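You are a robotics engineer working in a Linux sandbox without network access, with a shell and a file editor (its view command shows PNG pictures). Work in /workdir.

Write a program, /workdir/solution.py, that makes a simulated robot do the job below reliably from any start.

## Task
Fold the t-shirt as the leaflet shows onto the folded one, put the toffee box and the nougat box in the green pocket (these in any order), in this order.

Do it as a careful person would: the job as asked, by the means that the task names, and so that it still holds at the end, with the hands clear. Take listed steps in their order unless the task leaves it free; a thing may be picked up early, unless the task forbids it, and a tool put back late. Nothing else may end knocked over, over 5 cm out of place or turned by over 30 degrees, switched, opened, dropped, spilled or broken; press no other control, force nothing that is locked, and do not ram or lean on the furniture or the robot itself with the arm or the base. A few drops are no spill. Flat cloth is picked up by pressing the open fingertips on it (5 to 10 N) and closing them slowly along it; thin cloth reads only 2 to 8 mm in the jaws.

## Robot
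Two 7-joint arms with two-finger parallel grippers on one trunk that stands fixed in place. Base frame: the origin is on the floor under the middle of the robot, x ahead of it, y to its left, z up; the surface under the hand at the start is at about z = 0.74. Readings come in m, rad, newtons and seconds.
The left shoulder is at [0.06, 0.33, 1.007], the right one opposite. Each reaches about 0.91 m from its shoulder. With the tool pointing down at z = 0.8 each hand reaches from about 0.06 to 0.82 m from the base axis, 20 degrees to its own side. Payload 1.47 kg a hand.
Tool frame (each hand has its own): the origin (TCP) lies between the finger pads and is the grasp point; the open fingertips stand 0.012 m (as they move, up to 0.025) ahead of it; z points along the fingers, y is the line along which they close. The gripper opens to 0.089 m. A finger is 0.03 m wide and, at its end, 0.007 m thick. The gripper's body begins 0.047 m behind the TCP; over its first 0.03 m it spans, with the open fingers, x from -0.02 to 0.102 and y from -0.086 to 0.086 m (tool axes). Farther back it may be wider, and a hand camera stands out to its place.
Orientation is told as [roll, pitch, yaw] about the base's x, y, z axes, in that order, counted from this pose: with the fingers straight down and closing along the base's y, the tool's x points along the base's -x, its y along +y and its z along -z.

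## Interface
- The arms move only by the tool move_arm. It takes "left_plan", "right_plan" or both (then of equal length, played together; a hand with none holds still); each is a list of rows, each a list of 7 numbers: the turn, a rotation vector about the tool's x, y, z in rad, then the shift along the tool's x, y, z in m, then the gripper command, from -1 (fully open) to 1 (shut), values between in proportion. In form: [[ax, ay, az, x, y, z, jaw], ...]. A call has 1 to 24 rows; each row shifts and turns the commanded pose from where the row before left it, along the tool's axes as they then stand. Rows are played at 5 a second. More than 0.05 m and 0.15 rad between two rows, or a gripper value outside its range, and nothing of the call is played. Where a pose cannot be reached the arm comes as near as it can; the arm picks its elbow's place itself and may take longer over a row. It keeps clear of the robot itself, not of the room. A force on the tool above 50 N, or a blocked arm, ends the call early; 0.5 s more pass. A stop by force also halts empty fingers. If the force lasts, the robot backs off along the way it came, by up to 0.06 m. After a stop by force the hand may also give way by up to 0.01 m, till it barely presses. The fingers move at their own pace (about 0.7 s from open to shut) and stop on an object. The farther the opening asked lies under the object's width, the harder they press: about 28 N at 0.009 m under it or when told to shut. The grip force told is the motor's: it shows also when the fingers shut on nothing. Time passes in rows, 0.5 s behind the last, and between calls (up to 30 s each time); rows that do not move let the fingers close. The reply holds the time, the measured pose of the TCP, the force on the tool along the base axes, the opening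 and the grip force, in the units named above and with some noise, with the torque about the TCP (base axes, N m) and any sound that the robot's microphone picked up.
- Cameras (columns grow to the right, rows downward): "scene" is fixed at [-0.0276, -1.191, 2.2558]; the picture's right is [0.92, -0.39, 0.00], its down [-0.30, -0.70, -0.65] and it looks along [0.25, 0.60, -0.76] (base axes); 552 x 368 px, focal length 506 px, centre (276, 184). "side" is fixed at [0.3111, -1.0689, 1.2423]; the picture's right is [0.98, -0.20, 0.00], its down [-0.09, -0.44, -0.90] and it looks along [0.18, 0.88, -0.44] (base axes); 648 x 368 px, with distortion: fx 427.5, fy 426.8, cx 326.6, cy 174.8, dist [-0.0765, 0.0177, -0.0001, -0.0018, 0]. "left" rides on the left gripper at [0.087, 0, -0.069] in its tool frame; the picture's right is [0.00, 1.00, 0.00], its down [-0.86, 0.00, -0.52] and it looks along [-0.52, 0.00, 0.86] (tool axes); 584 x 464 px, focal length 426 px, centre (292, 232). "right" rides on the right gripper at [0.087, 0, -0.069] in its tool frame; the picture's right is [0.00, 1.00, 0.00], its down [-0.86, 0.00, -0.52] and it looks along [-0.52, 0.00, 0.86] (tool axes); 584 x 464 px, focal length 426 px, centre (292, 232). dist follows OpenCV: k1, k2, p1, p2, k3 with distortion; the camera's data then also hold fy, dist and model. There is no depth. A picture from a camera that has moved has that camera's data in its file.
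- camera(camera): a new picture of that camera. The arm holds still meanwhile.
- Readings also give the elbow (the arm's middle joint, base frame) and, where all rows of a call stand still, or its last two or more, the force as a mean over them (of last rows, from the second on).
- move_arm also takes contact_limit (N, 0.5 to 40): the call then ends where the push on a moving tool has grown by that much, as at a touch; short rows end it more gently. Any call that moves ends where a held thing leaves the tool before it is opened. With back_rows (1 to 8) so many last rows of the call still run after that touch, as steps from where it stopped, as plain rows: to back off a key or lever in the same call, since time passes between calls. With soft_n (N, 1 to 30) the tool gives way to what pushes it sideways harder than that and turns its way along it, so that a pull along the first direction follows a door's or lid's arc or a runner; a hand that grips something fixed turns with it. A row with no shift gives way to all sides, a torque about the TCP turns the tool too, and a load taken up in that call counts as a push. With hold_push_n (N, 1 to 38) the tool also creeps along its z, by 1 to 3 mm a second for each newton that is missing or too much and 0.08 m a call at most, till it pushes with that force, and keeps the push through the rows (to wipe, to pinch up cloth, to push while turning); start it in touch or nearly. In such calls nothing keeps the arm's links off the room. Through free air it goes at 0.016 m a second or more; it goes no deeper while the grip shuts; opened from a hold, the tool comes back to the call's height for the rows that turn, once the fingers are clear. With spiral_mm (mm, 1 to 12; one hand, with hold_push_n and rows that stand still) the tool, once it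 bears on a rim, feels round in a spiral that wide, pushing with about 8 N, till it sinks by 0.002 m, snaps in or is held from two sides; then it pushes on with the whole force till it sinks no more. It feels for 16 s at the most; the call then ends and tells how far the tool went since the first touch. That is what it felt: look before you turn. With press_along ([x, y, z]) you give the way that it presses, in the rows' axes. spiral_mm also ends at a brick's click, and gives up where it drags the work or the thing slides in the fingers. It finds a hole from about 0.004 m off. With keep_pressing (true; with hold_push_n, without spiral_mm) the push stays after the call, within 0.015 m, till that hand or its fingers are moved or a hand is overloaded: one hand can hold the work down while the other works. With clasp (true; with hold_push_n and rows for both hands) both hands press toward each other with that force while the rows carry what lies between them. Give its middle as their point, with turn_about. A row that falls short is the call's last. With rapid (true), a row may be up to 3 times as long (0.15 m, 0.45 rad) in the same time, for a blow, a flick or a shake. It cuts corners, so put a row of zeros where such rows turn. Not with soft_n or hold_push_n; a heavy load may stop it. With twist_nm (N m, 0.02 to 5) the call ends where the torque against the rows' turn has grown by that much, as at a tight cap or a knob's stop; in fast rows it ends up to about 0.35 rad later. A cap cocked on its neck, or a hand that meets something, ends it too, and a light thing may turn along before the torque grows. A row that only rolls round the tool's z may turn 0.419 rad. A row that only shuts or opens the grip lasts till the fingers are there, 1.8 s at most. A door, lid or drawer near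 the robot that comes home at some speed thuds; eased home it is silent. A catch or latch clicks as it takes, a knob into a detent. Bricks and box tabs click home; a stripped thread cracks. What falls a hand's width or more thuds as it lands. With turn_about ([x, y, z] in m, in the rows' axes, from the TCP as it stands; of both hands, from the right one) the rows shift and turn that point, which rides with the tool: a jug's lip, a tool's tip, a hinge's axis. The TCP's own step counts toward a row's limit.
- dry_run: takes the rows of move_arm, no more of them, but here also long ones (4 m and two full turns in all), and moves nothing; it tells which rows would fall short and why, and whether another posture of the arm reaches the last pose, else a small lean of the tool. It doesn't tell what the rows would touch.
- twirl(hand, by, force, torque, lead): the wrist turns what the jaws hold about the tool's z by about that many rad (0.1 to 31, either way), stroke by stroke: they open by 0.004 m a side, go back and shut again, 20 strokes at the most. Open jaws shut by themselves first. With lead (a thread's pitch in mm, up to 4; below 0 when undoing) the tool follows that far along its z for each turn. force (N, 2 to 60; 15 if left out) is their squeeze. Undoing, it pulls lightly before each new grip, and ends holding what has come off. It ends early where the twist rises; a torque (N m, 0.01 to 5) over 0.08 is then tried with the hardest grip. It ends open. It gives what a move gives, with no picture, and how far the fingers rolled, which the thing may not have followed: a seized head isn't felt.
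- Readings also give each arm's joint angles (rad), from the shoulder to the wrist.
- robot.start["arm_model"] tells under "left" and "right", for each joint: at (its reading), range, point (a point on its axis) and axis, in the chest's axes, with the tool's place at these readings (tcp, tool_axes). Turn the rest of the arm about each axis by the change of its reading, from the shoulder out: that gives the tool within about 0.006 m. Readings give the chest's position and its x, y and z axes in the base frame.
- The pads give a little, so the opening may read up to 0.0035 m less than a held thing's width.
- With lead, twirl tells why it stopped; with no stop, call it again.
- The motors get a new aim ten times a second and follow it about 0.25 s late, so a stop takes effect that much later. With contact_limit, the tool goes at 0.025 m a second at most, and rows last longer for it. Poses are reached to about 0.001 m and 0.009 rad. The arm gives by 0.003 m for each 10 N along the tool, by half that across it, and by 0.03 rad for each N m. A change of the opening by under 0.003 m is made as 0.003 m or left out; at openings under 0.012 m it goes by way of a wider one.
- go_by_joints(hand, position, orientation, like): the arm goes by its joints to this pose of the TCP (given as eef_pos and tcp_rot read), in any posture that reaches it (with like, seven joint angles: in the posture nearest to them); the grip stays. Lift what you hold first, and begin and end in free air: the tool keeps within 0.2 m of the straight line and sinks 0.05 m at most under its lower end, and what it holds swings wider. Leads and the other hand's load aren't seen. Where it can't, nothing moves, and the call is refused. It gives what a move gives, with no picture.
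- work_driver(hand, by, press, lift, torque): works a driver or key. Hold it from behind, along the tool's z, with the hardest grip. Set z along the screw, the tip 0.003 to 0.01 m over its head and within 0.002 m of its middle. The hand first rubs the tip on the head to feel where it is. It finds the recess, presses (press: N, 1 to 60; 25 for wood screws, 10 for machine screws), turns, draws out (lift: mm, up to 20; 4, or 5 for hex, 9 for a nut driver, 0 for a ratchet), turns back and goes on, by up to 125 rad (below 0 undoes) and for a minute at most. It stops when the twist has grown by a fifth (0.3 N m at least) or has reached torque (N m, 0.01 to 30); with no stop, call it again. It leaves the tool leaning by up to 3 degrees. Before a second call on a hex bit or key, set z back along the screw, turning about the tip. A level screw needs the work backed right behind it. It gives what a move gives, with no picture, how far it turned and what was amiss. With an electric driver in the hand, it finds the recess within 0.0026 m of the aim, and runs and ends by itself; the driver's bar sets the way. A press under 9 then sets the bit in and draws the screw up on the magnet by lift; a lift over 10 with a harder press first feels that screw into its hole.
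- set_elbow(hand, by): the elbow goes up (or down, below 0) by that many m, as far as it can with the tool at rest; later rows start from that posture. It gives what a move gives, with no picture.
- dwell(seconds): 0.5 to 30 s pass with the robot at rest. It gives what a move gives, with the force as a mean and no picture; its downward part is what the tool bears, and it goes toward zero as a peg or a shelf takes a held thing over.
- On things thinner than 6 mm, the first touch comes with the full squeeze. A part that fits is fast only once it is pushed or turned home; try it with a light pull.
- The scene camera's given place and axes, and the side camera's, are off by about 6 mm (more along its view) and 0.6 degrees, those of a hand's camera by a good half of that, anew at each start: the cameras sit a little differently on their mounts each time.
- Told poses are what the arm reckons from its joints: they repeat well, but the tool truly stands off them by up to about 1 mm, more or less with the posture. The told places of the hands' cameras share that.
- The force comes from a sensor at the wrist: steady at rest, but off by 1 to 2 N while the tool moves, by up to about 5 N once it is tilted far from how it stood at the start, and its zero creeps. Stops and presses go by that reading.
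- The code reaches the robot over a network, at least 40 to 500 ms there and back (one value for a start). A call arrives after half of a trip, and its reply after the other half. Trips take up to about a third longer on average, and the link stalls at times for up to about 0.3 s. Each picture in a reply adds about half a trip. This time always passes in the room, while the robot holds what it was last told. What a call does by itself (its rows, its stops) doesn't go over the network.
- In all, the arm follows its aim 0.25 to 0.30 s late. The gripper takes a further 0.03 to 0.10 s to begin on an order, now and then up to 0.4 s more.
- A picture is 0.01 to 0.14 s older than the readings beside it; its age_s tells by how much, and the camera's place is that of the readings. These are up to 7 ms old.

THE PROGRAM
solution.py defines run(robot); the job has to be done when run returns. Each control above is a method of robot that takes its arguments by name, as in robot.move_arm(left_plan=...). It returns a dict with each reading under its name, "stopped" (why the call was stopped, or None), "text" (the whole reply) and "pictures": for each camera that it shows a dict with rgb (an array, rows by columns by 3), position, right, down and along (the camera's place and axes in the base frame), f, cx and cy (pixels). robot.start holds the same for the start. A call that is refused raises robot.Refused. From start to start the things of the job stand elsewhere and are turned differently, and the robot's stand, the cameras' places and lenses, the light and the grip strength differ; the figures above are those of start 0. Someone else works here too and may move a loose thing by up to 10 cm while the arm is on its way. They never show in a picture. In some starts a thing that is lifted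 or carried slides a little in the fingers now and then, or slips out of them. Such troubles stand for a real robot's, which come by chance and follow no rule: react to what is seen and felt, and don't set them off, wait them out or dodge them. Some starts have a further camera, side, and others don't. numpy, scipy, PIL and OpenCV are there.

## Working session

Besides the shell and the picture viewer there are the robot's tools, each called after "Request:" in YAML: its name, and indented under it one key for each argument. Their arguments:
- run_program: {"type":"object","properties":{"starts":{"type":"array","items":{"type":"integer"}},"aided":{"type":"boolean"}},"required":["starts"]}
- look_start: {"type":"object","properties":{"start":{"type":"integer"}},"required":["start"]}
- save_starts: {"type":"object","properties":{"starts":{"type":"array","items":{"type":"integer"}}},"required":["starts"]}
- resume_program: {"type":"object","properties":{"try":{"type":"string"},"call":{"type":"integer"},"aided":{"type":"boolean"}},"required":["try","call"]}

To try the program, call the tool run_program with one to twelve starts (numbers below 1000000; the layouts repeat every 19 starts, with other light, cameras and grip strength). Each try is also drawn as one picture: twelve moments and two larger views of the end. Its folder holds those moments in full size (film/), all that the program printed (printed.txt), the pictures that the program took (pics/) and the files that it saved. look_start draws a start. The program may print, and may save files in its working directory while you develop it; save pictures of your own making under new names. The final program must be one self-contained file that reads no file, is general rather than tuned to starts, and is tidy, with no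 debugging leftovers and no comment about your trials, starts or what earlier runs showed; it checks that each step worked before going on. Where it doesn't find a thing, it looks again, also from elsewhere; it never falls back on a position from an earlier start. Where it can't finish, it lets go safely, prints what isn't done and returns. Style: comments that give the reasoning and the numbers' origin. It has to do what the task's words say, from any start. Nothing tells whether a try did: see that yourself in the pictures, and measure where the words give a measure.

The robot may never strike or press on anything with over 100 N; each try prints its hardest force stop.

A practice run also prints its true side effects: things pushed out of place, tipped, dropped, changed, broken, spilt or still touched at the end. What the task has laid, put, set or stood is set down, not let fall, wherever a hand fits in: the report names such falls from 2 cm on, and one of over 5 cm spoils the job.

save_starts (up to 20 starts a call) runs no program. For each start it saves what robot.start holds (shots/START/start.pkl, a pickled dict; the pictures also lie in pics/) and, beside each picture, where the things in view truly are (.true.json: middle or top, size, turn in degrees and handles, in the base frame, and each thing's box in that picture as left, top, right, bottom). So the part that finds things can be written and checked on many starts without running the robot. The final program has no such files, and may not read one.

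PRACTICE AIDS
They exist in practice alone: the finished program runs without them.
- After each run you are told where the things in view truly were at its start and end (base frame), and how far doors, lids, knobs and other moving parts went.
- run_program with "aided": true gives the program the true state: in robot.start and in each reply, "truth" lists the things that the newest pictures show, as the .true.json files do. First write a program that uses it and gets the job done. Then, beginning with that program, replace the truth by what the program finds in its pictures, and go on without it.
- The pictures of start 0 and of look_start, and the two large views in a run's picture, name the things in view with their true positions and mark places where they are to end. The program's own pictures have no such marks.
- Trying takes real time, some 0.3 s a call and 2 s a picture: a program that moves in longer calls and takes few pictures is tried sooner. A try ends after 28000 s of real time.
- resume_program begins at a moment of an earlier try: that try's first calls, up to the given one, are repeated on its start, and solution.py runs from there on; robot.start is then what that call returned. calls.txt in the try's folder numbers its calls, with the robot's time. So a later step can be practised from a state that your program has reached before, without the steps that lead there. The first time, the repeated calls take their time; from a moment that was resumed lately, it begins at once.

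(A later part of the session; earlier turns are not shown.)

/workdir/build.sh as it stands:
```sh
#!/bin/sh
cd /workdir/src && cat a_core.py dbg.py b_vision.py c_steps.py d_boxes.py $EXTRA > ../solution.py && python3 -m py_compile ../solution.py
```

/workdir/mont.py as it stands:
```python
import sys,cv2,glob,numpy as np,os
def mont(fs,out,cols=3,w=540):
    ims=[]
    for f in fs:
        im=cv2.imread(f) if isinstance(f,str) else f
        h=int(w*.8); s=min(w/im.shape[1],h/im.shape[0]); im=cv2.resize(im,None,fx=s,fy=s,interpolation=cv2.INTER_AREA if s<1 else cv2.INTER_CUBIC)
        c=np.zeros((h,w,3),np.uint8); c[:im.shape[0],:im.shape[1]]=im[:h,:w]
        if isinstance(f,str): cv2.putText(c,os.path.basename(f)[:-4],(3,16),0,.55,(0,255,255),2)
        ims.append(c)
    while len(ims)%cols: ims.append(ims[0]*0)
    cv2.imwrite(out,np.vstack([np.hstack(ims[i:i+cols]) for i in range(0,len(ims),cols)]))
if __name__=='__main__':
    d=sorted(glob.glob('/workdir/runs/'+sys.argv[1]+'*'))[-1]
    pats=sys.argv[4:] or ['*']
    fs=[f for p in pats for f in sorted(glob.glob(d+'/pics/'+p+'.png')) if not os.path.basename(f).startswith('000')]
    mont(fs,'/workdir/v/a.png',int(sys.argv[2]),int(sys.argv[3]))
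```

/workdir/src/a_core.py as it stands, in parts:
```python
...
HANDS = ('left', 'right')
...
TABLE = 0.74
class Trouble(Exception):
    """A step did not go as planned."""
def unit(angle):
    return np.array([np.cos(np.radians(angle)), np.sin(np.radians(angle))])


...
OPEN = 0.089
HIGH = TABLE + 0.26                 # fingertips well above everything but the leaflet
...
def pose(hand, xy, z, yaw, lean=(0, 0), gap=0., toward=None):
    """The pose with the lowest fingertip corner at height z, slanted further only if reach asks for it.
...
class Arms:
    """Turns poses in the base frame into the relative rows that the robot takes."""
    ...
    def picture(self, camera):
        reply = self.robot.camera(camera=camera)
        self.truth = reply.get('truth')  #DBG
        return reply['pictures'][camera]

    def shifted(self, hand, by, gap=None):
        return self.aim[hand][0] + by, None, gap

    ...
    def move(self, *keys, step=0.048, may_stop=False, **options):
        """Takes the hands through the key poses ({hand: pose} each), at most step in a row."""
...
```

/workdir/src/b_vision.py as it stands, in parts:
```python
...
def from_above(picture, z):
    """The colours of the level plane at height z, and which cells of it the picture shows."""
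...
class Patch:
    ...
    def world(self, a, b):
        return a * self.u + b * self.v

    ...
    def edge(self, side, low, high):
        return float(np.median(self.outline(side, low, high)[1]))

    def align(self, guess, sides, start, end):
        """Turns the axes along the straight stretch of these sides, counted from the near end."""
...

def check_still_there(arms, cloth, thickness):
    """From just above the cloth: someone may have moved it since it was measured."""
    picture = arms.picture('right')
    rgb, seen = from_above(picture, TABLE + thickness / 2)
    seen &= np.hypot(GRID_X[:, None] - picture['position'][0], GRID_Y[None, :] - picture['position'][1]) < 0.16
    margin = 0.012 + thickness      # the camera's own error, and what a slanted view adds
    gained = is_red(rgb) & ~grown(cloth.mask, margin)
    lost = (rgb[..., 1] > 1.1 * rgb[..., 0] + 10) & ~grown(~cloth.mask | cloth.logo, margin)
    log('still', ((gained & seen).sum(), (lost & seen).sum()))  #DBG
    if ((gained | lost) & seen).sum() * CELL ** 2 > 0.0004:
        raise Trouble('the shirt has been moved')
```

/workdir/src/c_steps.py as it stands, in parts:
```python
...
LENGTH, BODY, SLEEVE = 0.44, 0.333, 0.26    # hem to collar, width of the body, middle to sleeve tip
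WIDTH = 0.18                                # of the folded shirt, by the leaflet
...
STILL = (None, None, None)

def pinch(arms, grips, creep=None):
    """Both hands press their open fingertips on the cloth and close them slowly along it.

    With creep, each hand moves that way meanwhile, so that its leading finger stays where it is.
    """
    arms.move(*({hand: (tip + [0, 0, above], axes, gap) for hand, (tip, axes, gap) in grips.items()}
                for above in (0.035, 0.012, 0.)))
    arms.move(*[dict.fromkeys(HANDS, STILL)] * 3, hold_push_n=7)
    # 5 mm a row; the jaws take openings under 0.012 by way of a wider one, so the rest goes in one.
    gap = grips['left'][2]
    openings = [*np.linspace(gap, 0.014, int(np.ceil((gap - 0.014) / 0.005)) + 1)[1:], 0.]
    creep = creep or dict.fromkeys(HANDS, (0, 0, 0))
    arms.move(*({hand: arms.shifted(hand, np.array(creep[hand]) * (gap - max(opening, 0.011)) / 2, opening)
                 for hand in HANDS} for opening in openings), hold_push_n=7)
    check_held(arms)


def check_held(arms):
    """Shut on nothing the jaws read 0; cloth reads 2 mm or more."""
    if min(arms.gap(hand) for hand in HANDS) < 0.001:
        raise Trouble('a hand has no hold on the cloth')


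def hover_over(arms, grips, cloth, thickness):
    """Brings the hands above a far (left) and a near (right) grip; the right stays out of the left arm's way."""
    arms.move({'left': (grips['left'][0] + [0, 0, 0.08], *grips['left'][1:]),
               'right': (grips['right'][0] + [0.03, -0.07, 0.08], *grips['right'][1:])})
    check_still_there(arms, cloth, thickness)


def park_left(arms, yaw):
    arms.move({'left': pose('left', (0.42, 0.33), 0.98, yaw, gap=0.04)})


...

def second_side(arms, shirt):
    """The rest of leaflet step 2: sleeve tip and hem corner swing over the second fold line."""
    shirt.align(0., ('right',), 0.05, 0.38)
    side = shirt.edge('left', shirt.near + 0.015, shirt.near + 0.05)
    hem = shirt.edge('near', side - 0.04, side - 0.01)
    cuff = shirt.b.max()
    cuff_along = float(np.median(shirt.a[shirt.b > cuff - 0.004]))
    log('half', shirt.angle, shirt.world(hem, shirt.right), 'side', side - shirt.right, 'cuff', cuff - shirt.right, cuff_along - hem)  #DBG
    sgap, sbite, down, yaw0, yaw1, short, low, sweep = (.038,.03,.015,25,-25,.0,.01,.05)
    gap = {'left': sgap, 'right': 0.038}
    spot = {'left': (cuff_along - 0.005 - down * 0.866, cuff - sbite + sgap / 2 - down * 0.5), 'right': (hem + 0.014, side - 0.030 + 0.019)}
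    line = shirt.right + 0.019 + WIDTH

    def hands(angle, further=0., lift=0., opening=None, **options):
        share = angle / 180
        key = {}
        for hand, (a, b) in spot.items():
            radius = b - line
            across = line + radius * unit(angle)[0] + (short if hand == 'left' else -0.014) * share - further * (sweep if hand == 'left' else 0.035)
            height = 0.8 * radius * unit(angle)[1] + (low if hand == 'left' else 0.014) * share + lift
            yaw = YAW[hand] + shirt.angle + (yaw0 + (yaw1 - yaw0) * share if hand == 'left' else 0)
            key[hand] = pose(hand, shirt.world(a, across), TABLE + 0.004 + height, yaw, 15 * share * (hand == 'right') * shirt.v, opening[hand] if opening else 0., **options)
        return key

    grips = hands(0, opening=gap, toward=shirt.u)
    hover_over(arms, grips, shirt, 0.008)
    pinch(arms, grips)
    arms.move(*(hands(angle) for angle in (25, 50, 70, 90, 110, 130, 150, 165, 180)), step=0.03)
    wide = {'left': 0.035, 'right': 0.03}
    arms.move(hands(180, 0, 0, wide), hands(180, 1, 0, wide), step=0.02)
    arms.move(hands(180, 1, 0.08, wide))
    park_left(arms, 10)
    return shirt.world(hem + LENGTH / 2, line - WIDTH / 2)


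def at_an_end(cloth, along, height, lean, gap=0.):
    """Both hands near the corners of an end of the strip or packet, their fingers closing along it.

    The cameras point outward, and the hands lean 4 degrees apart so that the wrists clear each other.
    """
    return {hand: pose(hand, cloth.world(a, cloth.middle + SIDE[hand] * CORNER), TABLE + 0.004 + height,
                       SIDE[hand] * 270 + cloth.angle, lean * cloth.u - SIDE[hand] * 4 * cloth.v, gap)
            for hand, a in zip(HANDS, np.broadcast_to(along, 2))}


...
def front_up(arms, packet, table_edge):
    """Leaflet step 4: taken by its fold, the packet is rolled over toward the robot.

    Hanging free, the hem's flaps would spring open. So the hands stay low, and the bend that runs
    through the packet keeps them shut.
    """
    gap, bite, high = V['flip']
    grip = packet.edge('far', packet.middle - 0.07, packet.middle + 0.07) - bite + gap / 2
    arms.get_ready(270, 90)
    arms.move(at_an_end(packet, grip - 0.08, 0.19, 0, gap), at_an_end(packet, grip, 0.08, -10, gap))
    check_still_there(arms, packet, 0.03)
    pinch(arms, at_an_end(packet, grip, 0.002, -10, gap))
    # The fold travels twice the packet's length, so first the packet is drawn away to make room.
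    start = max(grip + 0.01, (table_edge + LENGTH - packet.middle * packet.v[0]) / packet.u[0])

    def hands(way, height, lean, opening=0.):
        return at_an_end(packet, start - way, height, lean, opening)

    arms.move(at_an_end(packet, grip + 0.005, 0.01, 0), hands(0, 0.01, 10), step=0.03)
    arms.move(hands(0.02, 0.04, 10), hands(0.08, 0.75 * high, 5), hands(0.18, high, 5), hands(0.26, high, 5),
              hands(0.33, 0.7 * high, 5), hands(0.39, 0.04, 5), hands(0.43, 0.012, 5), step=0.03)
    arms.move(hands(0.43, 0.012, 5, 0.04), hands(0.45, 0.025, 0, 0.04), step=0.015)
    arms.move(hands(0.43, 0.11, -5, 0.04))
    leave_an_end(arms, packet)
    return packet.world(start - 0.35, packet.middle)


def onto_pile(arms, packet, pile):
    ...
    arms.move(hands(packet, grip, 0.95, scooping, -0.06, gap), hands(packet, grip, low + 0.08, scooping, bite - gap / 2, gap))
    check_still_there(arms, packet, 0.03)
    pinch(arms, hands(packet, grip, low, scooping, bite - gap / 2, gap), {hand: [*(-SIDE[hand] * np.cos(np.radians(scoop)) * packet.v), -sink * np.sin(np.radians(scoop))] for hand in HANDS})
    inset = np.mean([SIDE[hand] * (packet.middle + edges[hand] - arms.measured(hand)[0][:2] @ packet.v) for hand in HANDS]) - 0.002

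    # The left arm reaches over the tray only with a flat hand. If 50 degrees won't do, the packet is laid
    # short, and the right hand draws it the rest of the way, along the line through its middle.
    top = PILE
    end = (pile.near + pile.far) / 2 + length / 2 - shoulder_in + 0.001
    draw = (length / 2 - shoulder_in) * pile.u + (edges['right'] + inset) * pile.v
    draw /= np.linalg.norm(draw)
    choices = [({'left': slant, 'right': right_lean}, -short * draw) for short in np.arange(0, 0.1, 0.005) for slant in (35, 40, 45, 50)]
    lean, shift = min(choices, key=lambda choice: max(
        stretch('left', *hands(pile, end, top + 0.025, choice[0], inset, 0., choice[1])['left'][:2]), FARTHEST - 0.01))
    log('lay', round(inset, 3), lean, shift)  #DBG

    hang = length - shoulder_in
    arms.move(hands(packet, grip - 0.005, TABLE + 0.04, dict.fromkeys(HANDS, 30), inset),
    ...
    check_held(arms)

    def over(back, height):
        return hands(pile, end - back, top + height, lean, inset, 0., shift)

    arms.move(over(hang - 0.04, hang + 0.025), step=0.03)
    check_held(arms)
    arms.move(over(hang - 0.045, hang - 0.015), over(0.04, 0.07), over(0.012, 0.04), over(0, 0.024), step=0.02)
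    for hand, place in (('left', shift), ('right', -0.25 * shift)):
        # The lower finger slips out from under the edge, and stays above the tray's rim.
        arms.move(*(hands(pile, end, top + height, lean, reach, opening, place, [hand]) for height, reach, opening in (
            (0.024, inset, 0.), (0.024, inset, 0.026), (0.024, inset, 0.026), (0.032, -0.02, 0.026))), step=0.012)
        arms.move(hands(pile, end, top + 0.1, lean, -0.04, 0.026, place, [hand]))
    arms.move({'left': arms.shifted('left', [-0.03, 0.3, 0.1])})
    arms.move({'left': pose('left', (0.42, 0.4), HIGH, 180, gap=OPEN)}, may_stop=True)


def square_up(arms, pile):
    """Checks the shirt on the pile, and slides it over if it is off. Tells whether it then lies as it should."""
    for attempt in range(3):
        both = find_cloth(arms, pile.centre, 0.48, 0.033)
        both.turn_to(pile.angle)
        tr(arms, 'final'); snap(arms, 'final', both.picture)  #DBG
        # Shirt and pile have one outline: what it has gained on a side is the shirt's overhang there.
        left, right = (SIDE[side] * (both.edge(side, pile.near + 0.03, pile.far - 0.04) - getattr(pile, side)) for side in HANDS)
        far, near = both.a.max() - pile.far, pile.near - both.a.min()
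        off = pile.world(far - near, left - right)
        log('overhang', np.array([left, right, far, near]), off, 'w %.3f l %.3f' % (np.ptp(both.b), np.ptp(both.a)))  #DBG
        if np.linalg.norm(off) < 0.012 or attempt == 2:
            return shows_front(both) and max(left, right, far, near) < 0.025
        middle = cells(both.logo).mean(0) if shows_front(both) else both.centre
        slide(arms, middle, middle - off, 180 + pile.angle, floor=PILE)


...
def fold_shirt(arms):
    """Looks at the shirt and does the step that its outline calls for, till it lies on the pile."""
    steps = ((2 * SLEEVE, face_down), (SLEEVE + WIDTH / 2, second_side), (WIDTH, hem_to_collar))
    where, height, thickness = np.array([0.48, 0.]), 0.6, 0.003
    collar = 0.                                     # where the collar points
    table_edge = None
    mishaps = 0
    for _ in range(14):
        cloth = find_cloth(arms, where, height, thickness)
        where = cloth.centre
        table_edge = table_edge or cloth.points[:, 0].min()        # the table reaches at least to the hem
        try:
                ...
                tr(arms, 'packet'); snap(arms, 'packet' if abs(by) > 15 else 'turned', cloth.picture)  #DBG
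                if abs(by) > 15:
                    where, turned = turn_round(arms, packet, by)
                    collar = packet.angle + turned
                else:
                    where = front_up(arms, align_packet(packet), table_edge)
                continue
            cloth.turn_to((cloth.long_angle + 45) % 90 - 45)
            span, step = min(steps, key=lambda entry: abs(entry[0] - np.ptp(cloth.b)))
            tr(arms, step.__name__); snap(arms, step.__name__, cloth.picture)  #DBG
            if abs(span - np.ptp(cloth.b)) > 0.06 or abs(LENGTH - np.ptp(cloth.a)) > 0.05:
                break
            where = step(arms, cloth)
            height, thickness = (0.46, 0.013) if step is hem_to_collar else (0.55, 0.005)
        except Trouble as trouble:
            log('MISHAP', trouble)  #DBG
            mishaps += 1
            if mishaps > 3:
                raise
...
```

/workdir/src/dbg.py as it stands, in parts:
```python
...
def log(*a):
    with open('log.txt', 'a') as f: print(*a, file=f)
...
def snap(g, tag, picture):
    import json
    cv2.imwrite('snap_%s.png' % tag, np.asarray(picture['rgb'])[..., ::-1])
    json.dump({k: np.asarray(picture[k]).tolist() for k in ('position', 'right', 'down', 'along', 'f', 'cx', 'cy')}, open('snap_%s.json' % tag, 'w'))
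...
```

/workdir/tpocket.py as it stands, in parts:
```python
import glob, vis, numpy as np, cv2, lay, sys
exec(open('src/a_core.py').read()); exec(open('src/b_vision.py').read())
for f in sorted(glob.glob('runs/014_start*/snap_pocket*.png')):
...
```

View /workdir/runs/029_start2/film.png

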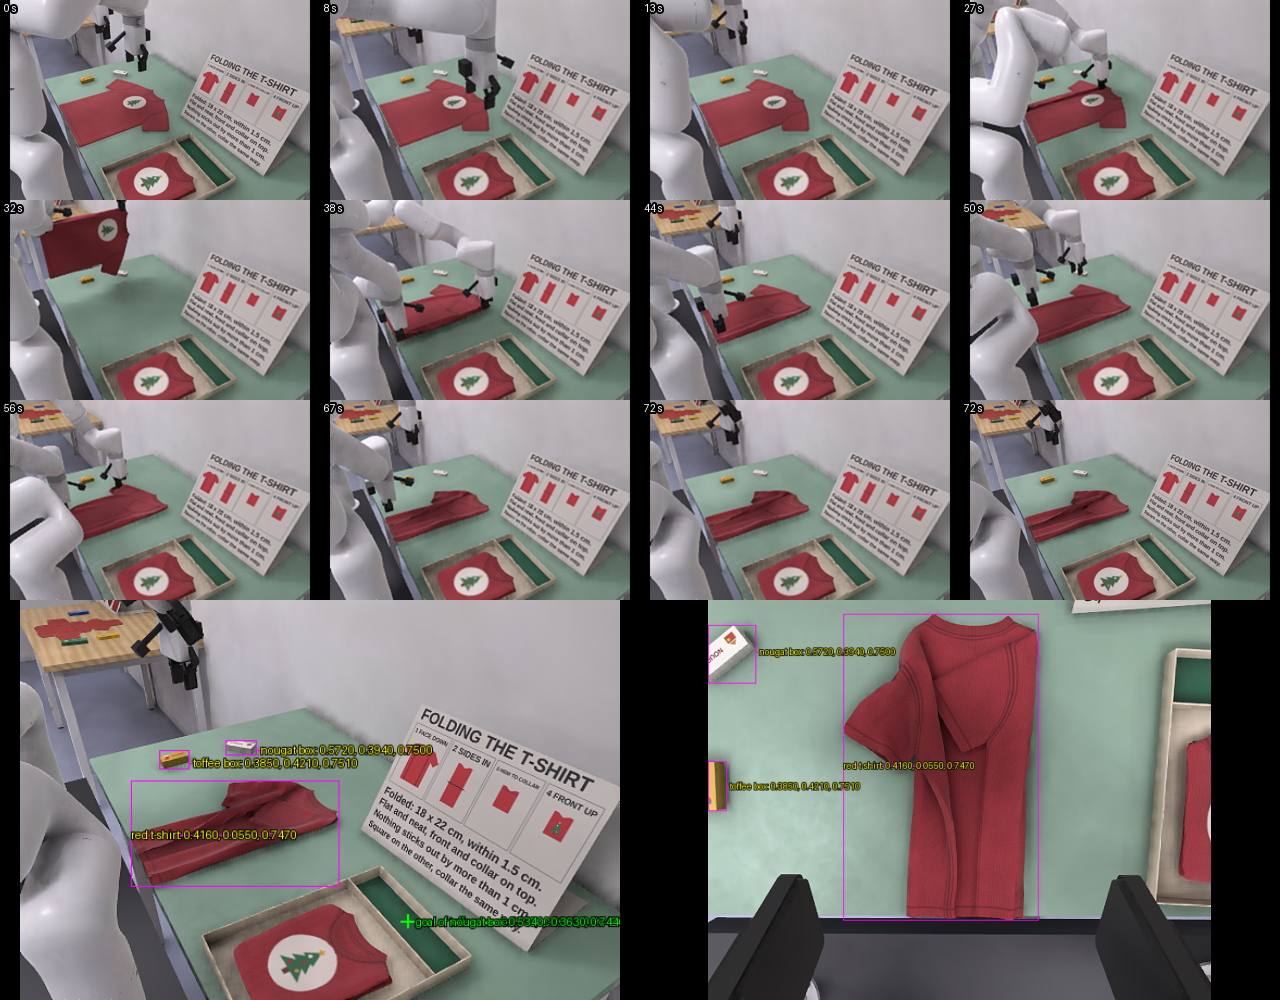

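```bash
cd /workdir && cat > src/x3.py <<'E'
def run(robot):
    arms = Arms(robot)
    for h in HANDS: arms.aim[h] = (*arms.aim[h][:2], 0.)
    n=[0]
    def pics():
        for c in ('side','scene','left'):
            try: snap(arms, '%d%s'%(n[0],c), arms.picture(c))
            except Exception as e: log(e)
        n[0]+=1
    pics()
    v=unit(90-.68)
    wide={'left':.035,'right':.03}
    arms.move({h:(None,None,wide[h]) for h in HANDS},{h:arms.shifted(h,[*(-v*(.05 if h=='left' else .035)),0],wide[h]) for h in HANDS},step=.02)
    pics()
    arms.move({h:arms.shifted(h,[0,0,.08]) for h in HANDS})
    pics()
    park_left(arms,10)
    pics()
E
EXTRA=x3.py ./build.sh
```

```text
(no output)
```

Request:
resume_program:
  try: "029_start2"
  call: 24
  aided: true

```text
start 2: the program ran to its end; ended at 68 s after 15 calls; force stops 0; side effects: none; picture: runs/030_start2/film.png
truly, at the start (base frame, m): red t-shirt middle [0.425, 0.097, 0.742], its own corners (two of the hem, then the upper outer ends) [[0.195, 0.266, 0.742], [0.192, -0.067, 0.742], [0.537, -0.156, 0.743], [0.542, 0.348, 0.743]], the middle of its top edge [0.628, 0.095, 0.742], 100% lying open; toffee box middle [0.385, 0.421, 0.751], turned 1.0 degrees; green pocket top [0.534, -0.363, 0.744], turned -93.0 degrees; nougat box middle [0.572, 0.394, 0.75], turned 129.0 degrees; gift tray middle [0.393, -0.356, 0.754], turned -93.0 degrees; folded red t-shirt middle [0.355, -0.354, 0.754], turned -93.0 degrees; folding leaflet middle [0.746, -0.304, 0.873], turned -86.0 degrees
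truly, at the end (base frame, m): red t-shirt middle [0.42, 0.038, 0.748], its own corners (two of the hem, then the upper outer ends) [[0.195, 0.033, 0.751], [0.195, 0.076, 0.754], [0.536, 0.078, 0.774], [0.536, 0.094, 0.746]], the middle of its top edge [0.617, 0.039, 0.742], 49% lying open; toffee box middle [0.385, 0.421, 0.751], turned 1.0 degrees; green pocket top [0.534, -0.363, 0.744], turned -93.0 degrees; nougat box middle [0.572, 0.394, 0.75], turned 129.0 degrees
```

```bash
cd /workdir && ls runs/030_start2/ && python3 -c "
import cv2,glob,numpy as np
from mont import mont
ims=[]
for c in ('side','left'):
  for n in range(4):
    im=cv2.imread(f'runs/030_start2/snap_{n}{c}.png')
    if im is None: im=cv2.imread(f'runs/030_start2/snap_{n}scene.png')
    ims.append(im)
mont(ims,'v/a.png',4,400)"
```

```text
calls.txt
film
film.png
log.txt
pics
printed.txt
snap_0left.json
snap_0left.png
snap_0scene.json
snap_0scene.png
snap_0side.json
snap_0side.png
snap_1left.json
snap_1left.png
snap_1scene.json
snap_1scene.png
snap_1side.json
snap_1side.png
snap_2left.json
snap_2left.png
snap_2scene.json
snap_2scene.png
snap_2side.json
snap_2side.png
snap_3left.json
snap_3left.png
snap_3scene.json
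snap_3scene.png
snap_3side.json
snap_3side.png
solution.py
```

View /workdir/v/a.png

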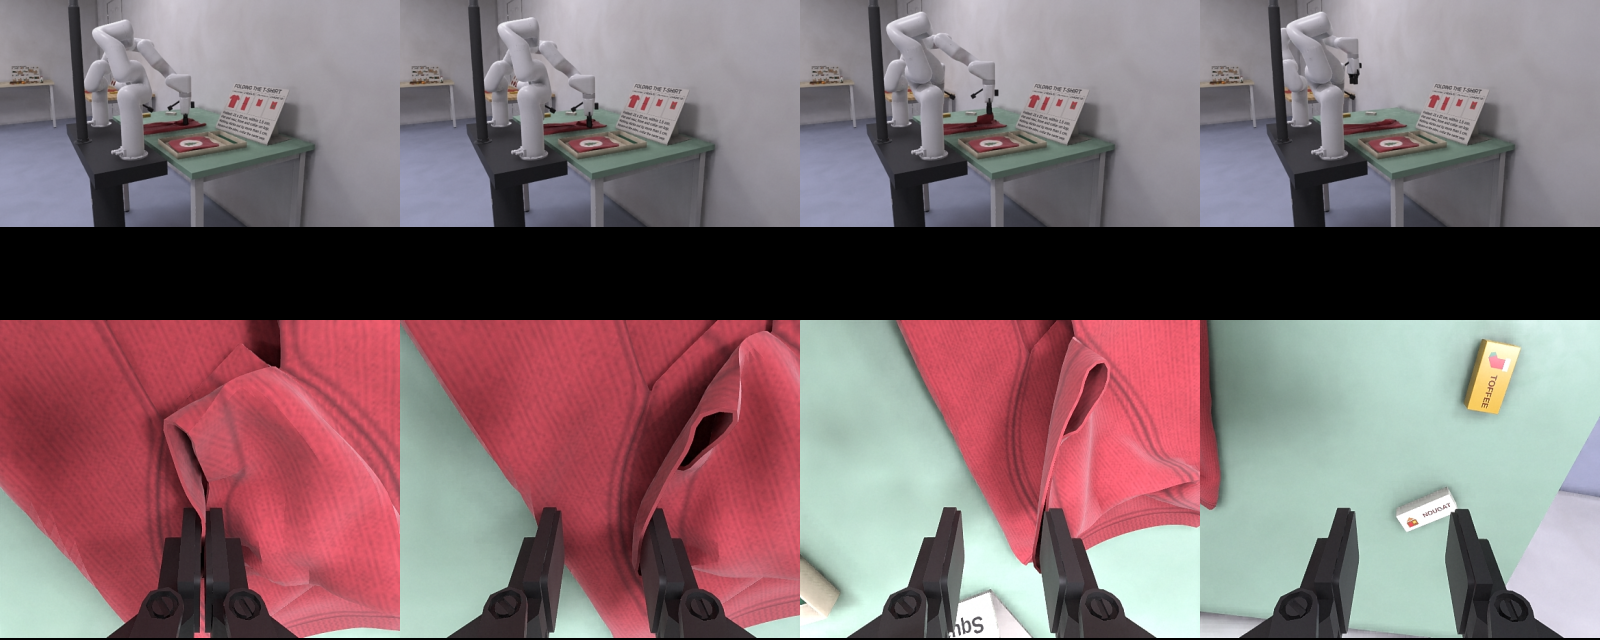

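```bash
cd /workdir && python3 -c "
import cv2,glob,numpy as np
ims=[cv2.resize(cv2.imread(f'runs/030_start2/snap_{n}left.png')[180:464,200:450],None,fx=2,fy=2,interpolation=cv2.INTER_CUBIC) for n in range(3)]
ims=[np.clip(255*(i/255.)**.6,0,255).astype(np.uint8) for i in ims]
cv2.imwrite('v/a.png',np.hstack(ims))"
```

```text
(no output)
```

View /workdir/v/a.png

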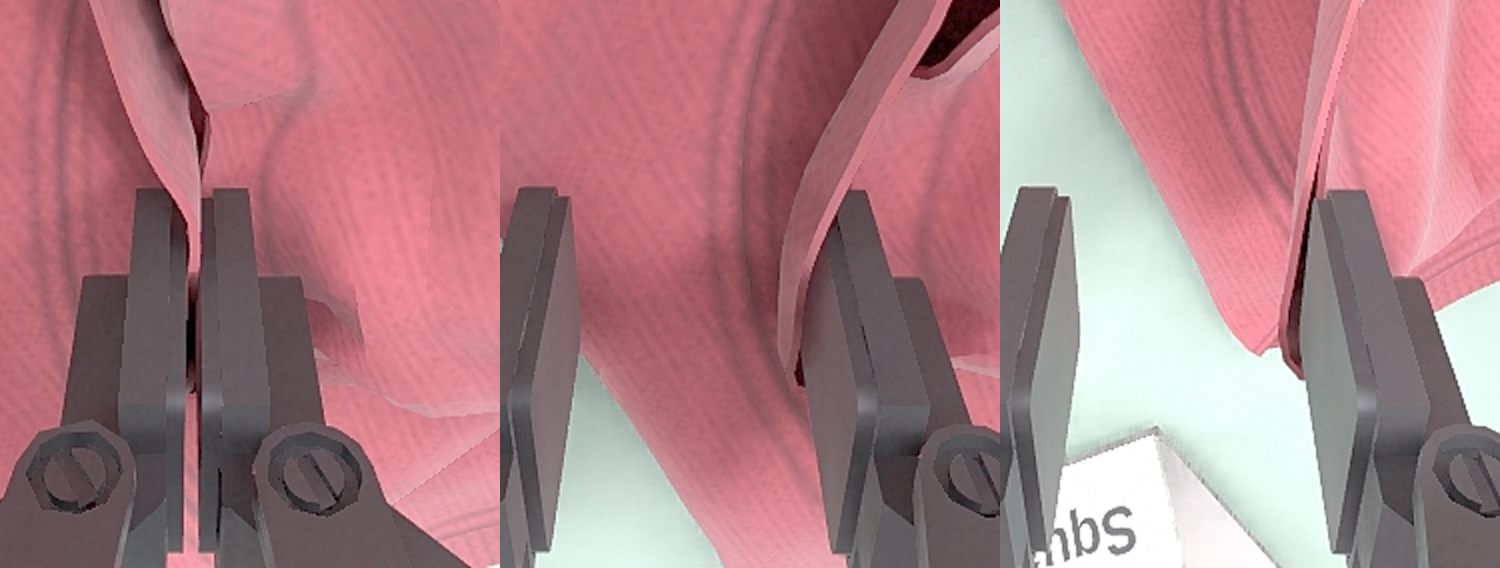

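```bash
cd /workdir && for s in 18 13 4; do echo == $s; grep -E "front_up|TRUTH (turned|flipped)|^packet|^strip" runs/029_start$s/log.txt | grep -v " r t " | sed 's/ clear.*//' | cut -c1-200; done; python3 snaps.py 029 turned,flipped 0.765 0.19 300 18,13,4,5,6,10,11,16,17,14; grep -h "^strip" runs/02[19]_start*/log.txt | sed 's/.*max/max/' | tr '\n' ' '
```

```text
== 18
strip -2.743352121499012 [0.368 0.066] widths [0.177, 0.174, 0.173, 0.171, 0.168] max 0.178 len 0.445
packet -7.7 [0.705 0.052] w 0.180 maxw 0.183 maxl 0.212 logo None
packet -10.4 [ 0.582 -0.02 ] w 0.179 maxw 0.183 maxl 0.213 logo None
packet 180.8 [ 0.482 -0.027] w 0.177 maxw 0.182 maxl 0.216 logo None
packet 1.2 [ 0.482 -0.026] w 0.176 maxw 0.182 maxl 0.216 logo None
get_ready:191<front_up:621 l t 151.8 [0.42  0.349 0.999] err [ 0. -1. -1.] F [0.3, -0.2, -0.1] gap 0.0887 0.2
get_ready:193<front_up:621 l t 157.9 [0.42 0.25 1.  ] err [0. 0. 0.] F [0.2, -0.3, -0.3] gap 0.0887 0.0
front_up:622<fold_shirt:745 l t 161.2 [0.58  0.041 0.829] err [-0. -1.  1.] F [0.2, -0.3, -0.2] gap 0.0364 0.1
pinch:440<front_up:624 l t 163.7 [0.58  0.041 0.751] err [ 0. -0.  1.] F [0.2, -0.3, 0.4] gap 0.0364 0.2
pinch:442<front_up:624 l t 165.0 [0.58  0.041 0.745] err [ 0. -1. -5.] F [0.8, 0.4, 4.5] gap 0.0364 0.4
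pinch:447<front_up:624 l t 168.3 [0.581 0.04  0.748] err [ 2. -1.  5.] F [-0.4, 0.1, 8.2] gap 0.0085 20.1
front_up:631<fold_shirt:745 l t 171.0 [0.808 0.045 0.755] err [-1. -1. -1.] F [-0.7, -1.2, 2.8] gap 0.0068 17.0
front_up:632<fold_shirt:745 l t 175.9 [0.379 0.036 0.754] err [ 0. -1. -3.] F [0.7, -0.7, 1.8] gap 0.0065 15.7
front_up:634<fold_shirt:745 l t 177.3 [0.358 0.038 0.769] err [-0.  1. -1.] F [0.2, -0.7, -0.4] gap 0.0401 0.0
front_up:635<fold_shirt:745 l t 178.4 [0.378 0.038 0.855] err [-1.  0. -1.] F [0.2, -0.3, 0.0] gap 0.0401 0.1
leave_an_end:554<front_up:636 l t 181.4 [0.419 0.351 0.999] err [-1.  1. -1.] F [-0.1, -0.7, -0.5] gap 0.0405 0.0
TRUTH flipped top 0.782 mid [0.462, -0.022, 0.754] [ 0.546  0.014  0.744  0.53  -0.06   0.744  0.489  0.035  0.757  0.49  -0.095  0.767] [0.549, -0.015, 0.742]
packet 1.2 [ 0.509 -0.348] w 0.174 maxw 0.180 maxl 0.215 logo [ 0.496 -0.347]
packet -0.4 [ 0.463 -0.028] w 0.177 maxw 0.184 maxl 0.198 logo [ 0.47  -0.018]
== 13
strip -1.1934894239820306 [ 0.311 -0.056] widths [0.179, 0.186, 0.189, 0.189, 0.186] max 0.190 len 0.448
packet -2.7 [ 0.642 -0.062] w 0.185 maxw 0.190 maxl 0.219 logo None
packet 180.0 [ 0.473 -0.06 ] w 0.184 maxw 0.187 maxl 0.220 logo None
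packet -0.4 [ 0.473 -0.06 ] w 0.184 maxw 0.188 maxl 0.220 logo None
get_ready:191<front_up:621 l t 134.0 [0.42  0.349 1.   ] err [-0.  0.  0.] F [-0.1, -0.2, 0.1] gap 0.0888 0.0
get_ready:193<front_up:621 l t 139.9 [0.42 0.25 1.  ] err [0. 0. 0.] F [-0.1, -0.2, 0.2] gap 0.0888 0.0
front_up:622<fold_shirt:745 l t 143.2 [0.574 0.004 0.83 ] err [-0. -1.  2.] F [-0.2, -0.2, 0.3] gap 0.0355 0.1
pinch:440<front_up:624 l t 145.4 [0.574 0.004 0.75 ] err [-1. -1. -1.] F [0.3, -0.1, 1.2] gap 0.0355 0.0
pinch:442<front_up:624 l t 146.7 [0.574 0.004 0.745] err [-1. -1. -5.] F [-0.3, -0.5, 4.0] gap 0.036 0.5
pinch:447<front_up:624 l t 150.1 [0.574 0.003 0.748] err [ 0. -2.  4.] F [-2.0, -0.2, 8.8] gap 0.0083 20.5
front_up:631<fold_shirt:745 l t 152.3 [0.753 0.003 0.754] err [-0. -0. -1.] F [-1.2, -0.1, 2.1] gap 0.0077 19.1
front_up:632<fold_shirt:745 l t 157.0 [0.323 0.006 0.756] err [-0. -1. -1.] F [0.1, 0.0, 1.8] gap 0.0077 18.7
front_up:634<fold_shirt:745 l t 158.3 [0.303 0.006 0.768] err [-1. -1. -2.] F [-0.2, -0.4, -0.2] gap 0.0397 0.0
front_up:635<fold_shirt:745 l t 159.5 [0.324 0.007 0.857] err [ 0. -0. -0.] F [-0.4, -0.8, 0.0] gap 0.0397 0.0
leave_an_end:554<front_up:636 l t 163.1 [0.42  0.351 0.998] err [ 0.  1. -2.] F [-0.4, 0.1, 0.2] gap 0.0397 0.3
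TRUTH flipped top 0.779 mid [0.396, -0.057, 0.754] [ 0.487 -0.031  0.746  0.481 -0.087  0.746  0.427 -0.012  0.749  0.43  -0.111  0.765] [0.502, -0.058, 0.746]
packet -14.5 [ 0.472 -0.472] w 0.177 maxw 0.181 maxl 0.219 logo [ 0.457 -0.467]
packet -0.4 [ 0.401 -0.059] w 0.188 maxw 0.190 maxl 0.218 logo [ 0.399 -0.057]
== 4
strip -0.5115558665870368 [ 0.213 -0.014] widths [0.182, 0.183, 0.184, 0.184, 0.183] max 0.188 len 0.444
packet -0.8 [ 0.553 -0.015] w 0.188 maxw 0.191 maxl 0.219 logo None
packet 176.0 [ 0.491 -0.008] w 0.184 maxw 0.189 maxl 0.223 logo None
packet -4.3 [ 0.491 -0.009] w 0.183 maxw 0.189 maxl 0.224 logo None
get_ready:191<front_up:621 l t 155.1 [0.421 0.35  1.   ] err [1. 0. 0.] F [-0.1, 0.2, -0.6] gap 0.0887 0.1
get_ready:193<front_up:621 l t 161.7 [0.42 0.25 1.  ] err [0. 0. 0.] F [-0.5, 0.1, -0.3] gap 0.0887 0.0
front_up:622<fold_shirt:745 l t 165.7 [0.597 0.049 0.829] err [ 0. -0.  1.] F [-0.3, 0.2, -0.6] gap 0.0355 0.0
pinch:440<front_up:624 l t 168.4 [0.598 0.049 0.751] err [ 1. -1.  1.] F [-0.2, 0.0, 0.1] gap 0.0355 0.1
pinch:442<front_up:624 l t 170.2 [0.597 0.048 0.745] err [ 0. -2. -5.] F [0.6, 1.0, 4.5] gap 0.036 0.3
pinch:447<front_up:624 l t 177.6 [0.597 0.047 0.748] err [ 1. -2.  4.] F [-0.9, 0.3, 7.5] gap 0.0071 13.4
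front_up:631<fold_shirt:745 l t 179.5 [0.656 0.044 0.755] err [-0. -2. -0.] F [-0.9, -0.4, 2.1] gap 0.006 9.9
front_up:632<fold_shirt:745 l t 184.6 [0.228 0.075 0.755] err [ 1. -2. -2.] F [0.9, -0.5, 2.3] gap 0.0044 27.5
front_up:634<fold_shirt:745 l t 186.3 [0.207 0.077 0.767] err [-0. -2. -3.] F [-0.1, -0.2, -0.5] gap 0.0393 0.2
front_up:635<fold_shirt:745 l t 188.0 [0.228 0.078 0.856] err [ 0.  1. -1.] F [0.1, 0.3, -0.6] gap 0.0393 0.0
leave_an_end:554<front_up:636 l t 191.4 [0.42  0.352 0.998] err [-0.  2. -2.] F [0.0, 0.3, -0.2] gap 0.0393 0.0
TRUTH flipped top 0.771 mid [0.308, 0.003, 0.753] [ 0.413  0.035  0.745  0.407 -0.048  0.745  0.331  0.06   0.753  0.335 -0.055  0.755] [0.414, -0.006, 0.744]
packet 0.4 [ 0.396 -0.424] w 0.175 maxw 0.179 maxl 0.218 logo [ 0.379 -0.423]
packet -4.7 [0.321 0.006] w 0.185 maxw 0.193 maxl 0.218 logo [0.31  0.007]
max 0.193 len 0.446 max 0.176 len 0.443 max 0.189 len 0.443 max 0.181 len 0.445 max 0.179 len 0.451 max 0.180 len 0.447 max 0.180 len 0.446 max 0.181 len 0.449 max 0.186 len 0.451 max 0.187 len 0.444 max 0.184 len 0.448 max 0.187 len 0.444 max 0.186 len 0.448 max 0.183 len 0.437 max 0.190 len 0.448 max 0.190 len 0.448 max 0.184 len 0.447 max 0.189 len 0.440 max 0.196 len 0.452 max 0.178 len 0.445 max 0.188 len 0.444 max 0.184 len 0.444 max 0.191 len 0.440 
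```

View /workdir/v/a.png

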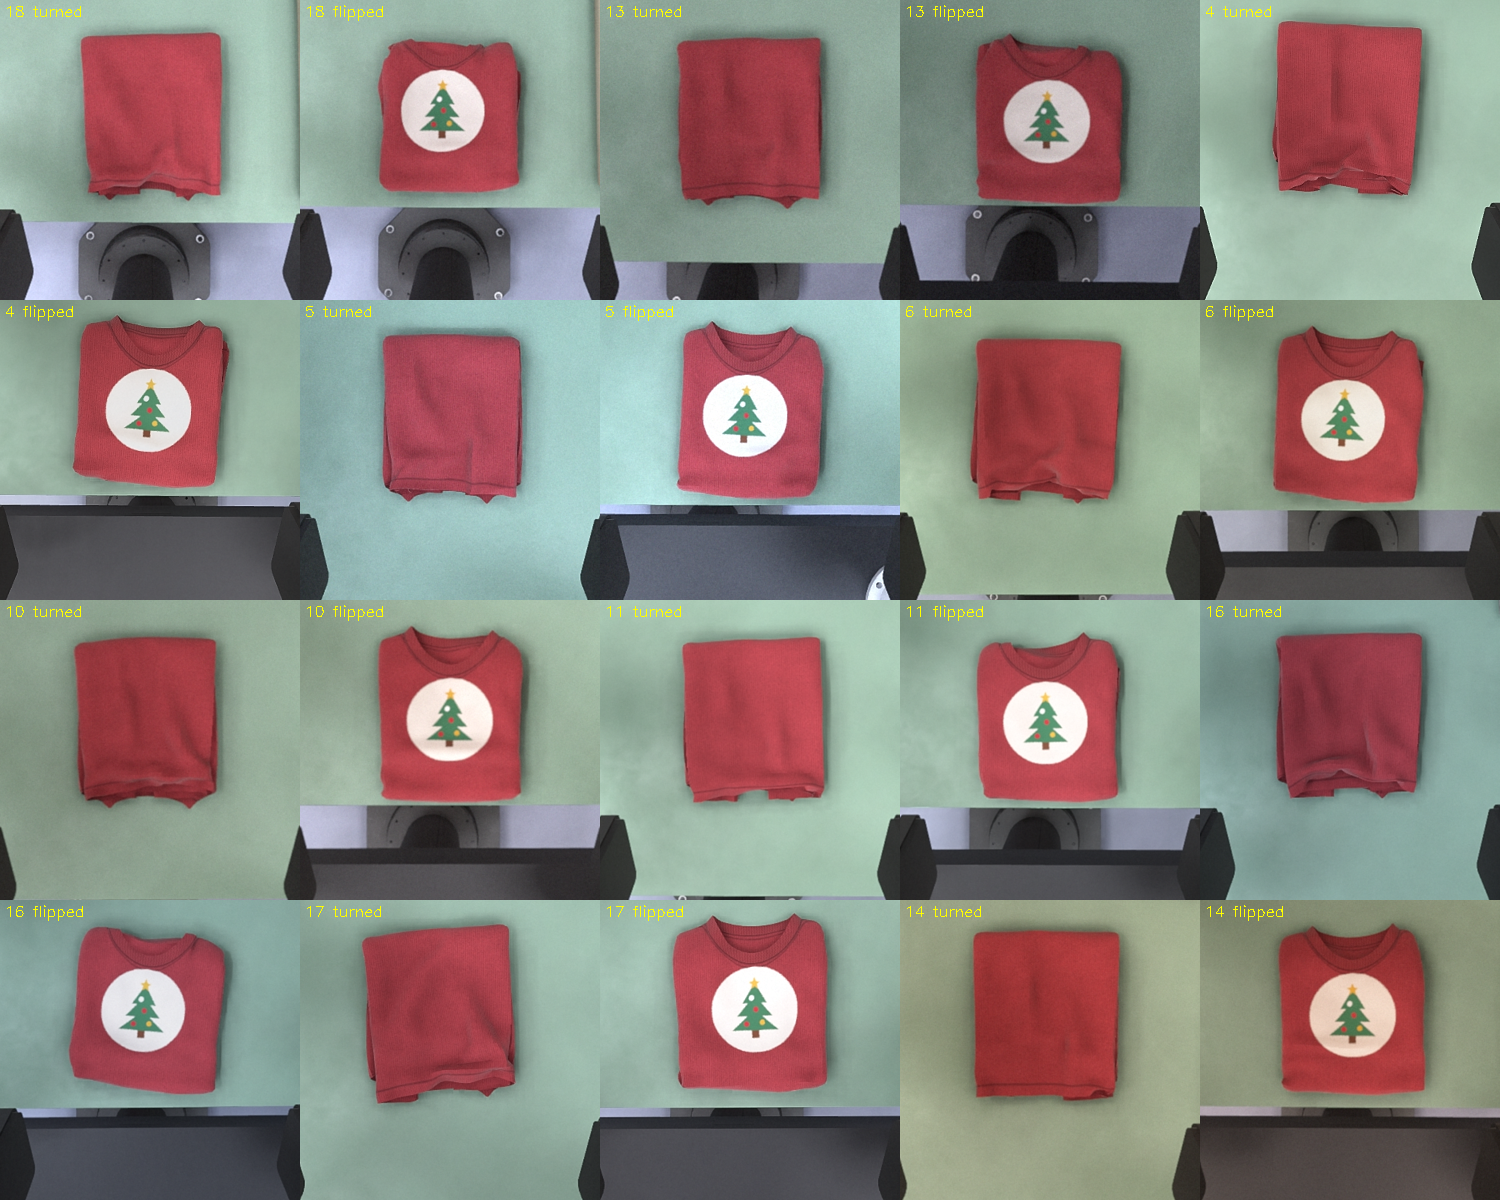

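```bash
cd /workdir && mkdir -p old/r029 && cp src/*.py old/r029/ && python3 - <<'E'
import re
p='src/c_steps.py'; s=open(p).read()
old=s[s.index('def pinch('):s.index('def hover_over(')]
new='''def pinch(arms, grips, creep=None):
    """The hands press their open fingertips on the cloth and close them slowly along it.

    With creep, each hand moves that way meanwhile, so that its leading finger stays where it is.
    """
    arms.move(*({hand: (tip + [0, 0, above], axes, gap) for hand, (tip, axes, gap) in grips.items()}
                for above in (0.035, 0.012, 0.)))
    arms.move(*[dict.fromkeys(grips, STILL)] * 3, hold_push_n=7)
    # 5 mm a row; the jaws take openings under 0.012 by way of a wider one, so the rest goes in one.
    gap = max(grip[2] for grip in grips.values())
    openings = [*np.linspace(gap, 0.014, int(np.ceil((gap - 0.014) / 0.005)) + 1)[1:], 0.]
    creep = creep or dict.fromkeys(grips, (0, 0, 0))
    arms.move(*({hand: arms.shifted(hand, np.array(creep[hand]) * (gap - max(opening, 0.011)) / 2, min(opening, grips[hand][2]))
                 for hand in grips} for opening in openings), hold_push_n=7)
    check_held(arms, grips)


def check_held(arms, hands=HANDS):
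    """Shut on nothing the jaws read 0; cloth reads 2 mm or more."""
    if min(arms.gap(hand) for hand in hands) < 0.001:
        raise Trouble('a hand has no hold on the cloth')


'''
s=s.replace(old,new)
old=s[s.index('def second_side('):s.index('def at_an_end(')]
new='''def second_side(arms, shirt):
    """The rest of leaflet step 2: sleeve tip (left hand) and hem corner (right) swing over the second fold line.

    If one of them has come back out after a first go, it is folded in alone.
    """
    shirt.align(0., ('right',), 0.05, 0.38)
    side = shirt.edge('left', shirt.near + 0.015, shirt.near + 0.05)
    hem = shirt.edge('near', side - 0.04, side - 0.01)
    cuff = shirt.b[shirt.a > hem + LENGTH / 2].max()
    cuff_along = float(np.median(shirt.a[(shirt.b > cuff - 0.004) & (shirt.a > hem + LENGTH / 2)]))
    log('half', shirt.angle, shirt.world(hem, shirt.right), 'side', side - shirt.right, 'cuff', cuff - shirt.right, cuff_along - hem)  #DBG
    line = shirt.right + WIDTH + 0.019              # the swing rolls the fold inward by that much
    which = [hand for hand, outermost in zip(HANDS, (cuff, side)) if outermost > line + 0.01]
    if not which:
        raise Trouble('the first side has come open')
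    # The cuff runs 25 degrees off the side. Both fingertips must come down on the sleeve: one that starts
    # beside it slips into its mouth, and stays hooked there. At the hem the side is closed.
    sgap, sbite, down = V['sleeve']
    gap = {'left': sgap, 'right': 0.038}
    sleeve = np.array([cuff_along, cuff]) - down * unit(25) - (sbite - sgap / 2) * unit(115)
    spot = {'left': sleeve, 'right': (hem + 0.014, side - 0.011)}
    landing = {'left': max(sleeve[1] - line, 0.1), 'right': spot['right'][1] - line + 0.014}

    def hands(angle, further=0., lift=0., opening=dict.fromkeys(HANDS, 0.), toward=None):
        share = angle / 180
        key = {}
        for hand in which:
            a, b = spot[hand]
            radius = b - line + share * (landing[hand] - b + line)
            across = line + radius * unit(angle)[0] - further * (0.05 if hand == 'left' else 0.035)
            height = 0.8 * radius * unit(angle)[1] + (0.01 if hand == 'left' else 0.014) * share + lift
            yaw, lean = (25 - 50 * share, 0) if hand == 'left' else (180, 15 * share)
            key[hand] = pose(hand, shirt.world(a, across), TABLE + 0.004 + height, yaw + shirt.angle, lean * shirt.v, opening[hand], toward)
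        return key

    grips = hands(0, opening=gap, toward=shirt.u)
    hover_over(arms, grips, shirt, 0.008)
    pinch(arms, grips)
    arms.move(*(hands(angle) for angle in (25, 50, 70, 90, 110, 130, 150, 165, 180)), step=0.03)
    log('swung', arms.gap('left'))  #DBG
    # The pinch leaves the edge standing; the rear fingers brush it flat as they go on.
    wide = {'left': 0.035, 'right': 0.03}
    arms.move(hands(180, 0, 0, wide), hands(180, 1, 0, wide), step=0.02)
    arms.move(hands(180, 1, 0.08, wide))
    park_left(arms, 10)
    return shirt.world(hem + LENGTH / 2, line - WIDTH / 2)


'''
s=s.replace(old,new)
s=s.replace('''    arms.move({'left': (grips['left'][0] + [0, 0, 0.08], *grips['left'][1:]),
               'right': (grips['right'][0] + [0.03, -0.07, 0.08], *grips['right'][1:])})
    check_still_there(arms, cloth, thickness)
''','''    above = {'left': [0, 0, 0.08], 'right': [0.03, -0.07, 0.08]}
    if 'right' not in grips:
        arms.move({'right': pose('right', (0.35, cloth.centre[1] - 0.25), HIGH, 180, gap=OPEN)})
    arms.move({hand: (tip + above[hand], axes, gap) for hand, (tip, axes, gap) in grips.items()})
    check_still_there(arms, cloth, thickness, 'right' if 'right' in grips else 'left')
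''')
s=s.replace('''    gap, bite, high = V['flip']
''','''    gap, bite = 0.036, 0.026
''')
s=s.replace('''    arms.move(hands(0.02, 0.04, 10), hands(0.08, 0.75 * high, 5), hands(0.18, high, 5), hands(0.26, high, 5),
              hands(0.33, 0.7 * high, 5), hands(0.39, 0.04, 5), hands(0.43, 0.012, 5), step=0.03)
''','''    arms.move(hands(0.02, 0.04, 10), *(hands(way, height, 5) for way, height in V['roll']), hands(0.43, 0.012, 5), step=0.03)
''')
s=s.replace("('right', -0.25 * shift)","('right', -0.1 * shift)")
s=s.replace("shoulder_in + 0.001\n","shoulder_in - 0.002\n")
s=s.replace("for attempt in range(3):","for attempt in range(2):").replace("if np.linalg.norm(off) < 0.012 or attempt == 2:","if max(left, right, far, near) < 0.02 or attempt:")
s=s.replace('''    steps = ((2 * SLEEVE, face_down), (SLEEVE + WIDTH / 2, second_side), (WIDTH, hem_to_collar))
''','')
s=s.replace('''            span, step = min(steps, key=lambda entry: abs(entry[0] - np.ptp(cloth.b)))
''','''            span = np.ptp(cloth.b)
            step = face_down if span > 2 * SLEEVE - 0.06 else second_side if span > WIDTH + 0.04 else hem_to_collar
''')
s=s.replace("if abs(span - np.ptp(cloth.b)) > 0.06 or abs(LENGTH - np.ptp(cloth.a)) > 0.05:","if abs(LENGTH - np.ptp(cloth.a)) > 0.05:")
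open(p,'w').write(s)
p='src/b_vision.py'; s=open(p).read()
s=s.replace("def check_still_there(arms, cloth, thickness):","def check_still_there(arms, cloth, thickness, camera='right'):").replace('''    picture = arms.picture('right')
    rgb, seen = from_above(picture, TABLE + thickness / 2)''','''    picture = arms.picture(camera)
    rgb, seen = from_above(picture, TABLE + thickness / 2)''')
open(p,'w').write(s)
v=open('src/var.py').read().split('\n')
open('src/var.py','w').write('\n'.join(v[:3])+'''
FIN=(.056,.046,.072,19,.5)
SLV=[(.038,.044,.015),(.03,.036,.015),(.034,.041,.02)]
ROLL=[((.08,.095),(.18,.125),(.30,.125),(.37,.115),(.405,.075),(.422,.035)),
      ((.08,.09),(.18,.12),(.28,.115),(.36,.095),(.405,.07),(.425,.035)),
      ((.08,.095),(.18,.13),(.28,.15),(.35,.14),(.395,.09),(.42,.04))]
VARIANTS={s:dict(fin=FIN,roll=ROLL[i%3],sleeve=SLV[i//3%3]) for i,s in enumerate([18,13,11,16,7,1,2,17,0,15,8,12,3,4,5,6,9,10,14])}
def stow_boxes(arms,pile): pass
''')
E
EXTRA=var.py ./build.sh && cat summ.py
```

```text
import sys, glob, re
run = sys.argv[1]; pat = re.compile(sys.argv[2])
order = sys.argv[3].split(',') if len(sys.argv) > 3 else sorted((d.split('start')[1] for d in glob.glob('runs/%s_start*' % run)), key=int)
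for s in order:
    print('==', s)
    for l in open('runs/%s_start%s/log.txt' % (run, s)):
        if pat.search(l): print('  ', re.sub(r'(\d\.\d{3})\d+', r'\1', re.sub(r' +', ' ', l.rstrip())).replace('np.float64', '').replace('np.int64', '')[:int(sys.argv[4]) if len(sys.argv) > 4 else 200])
```

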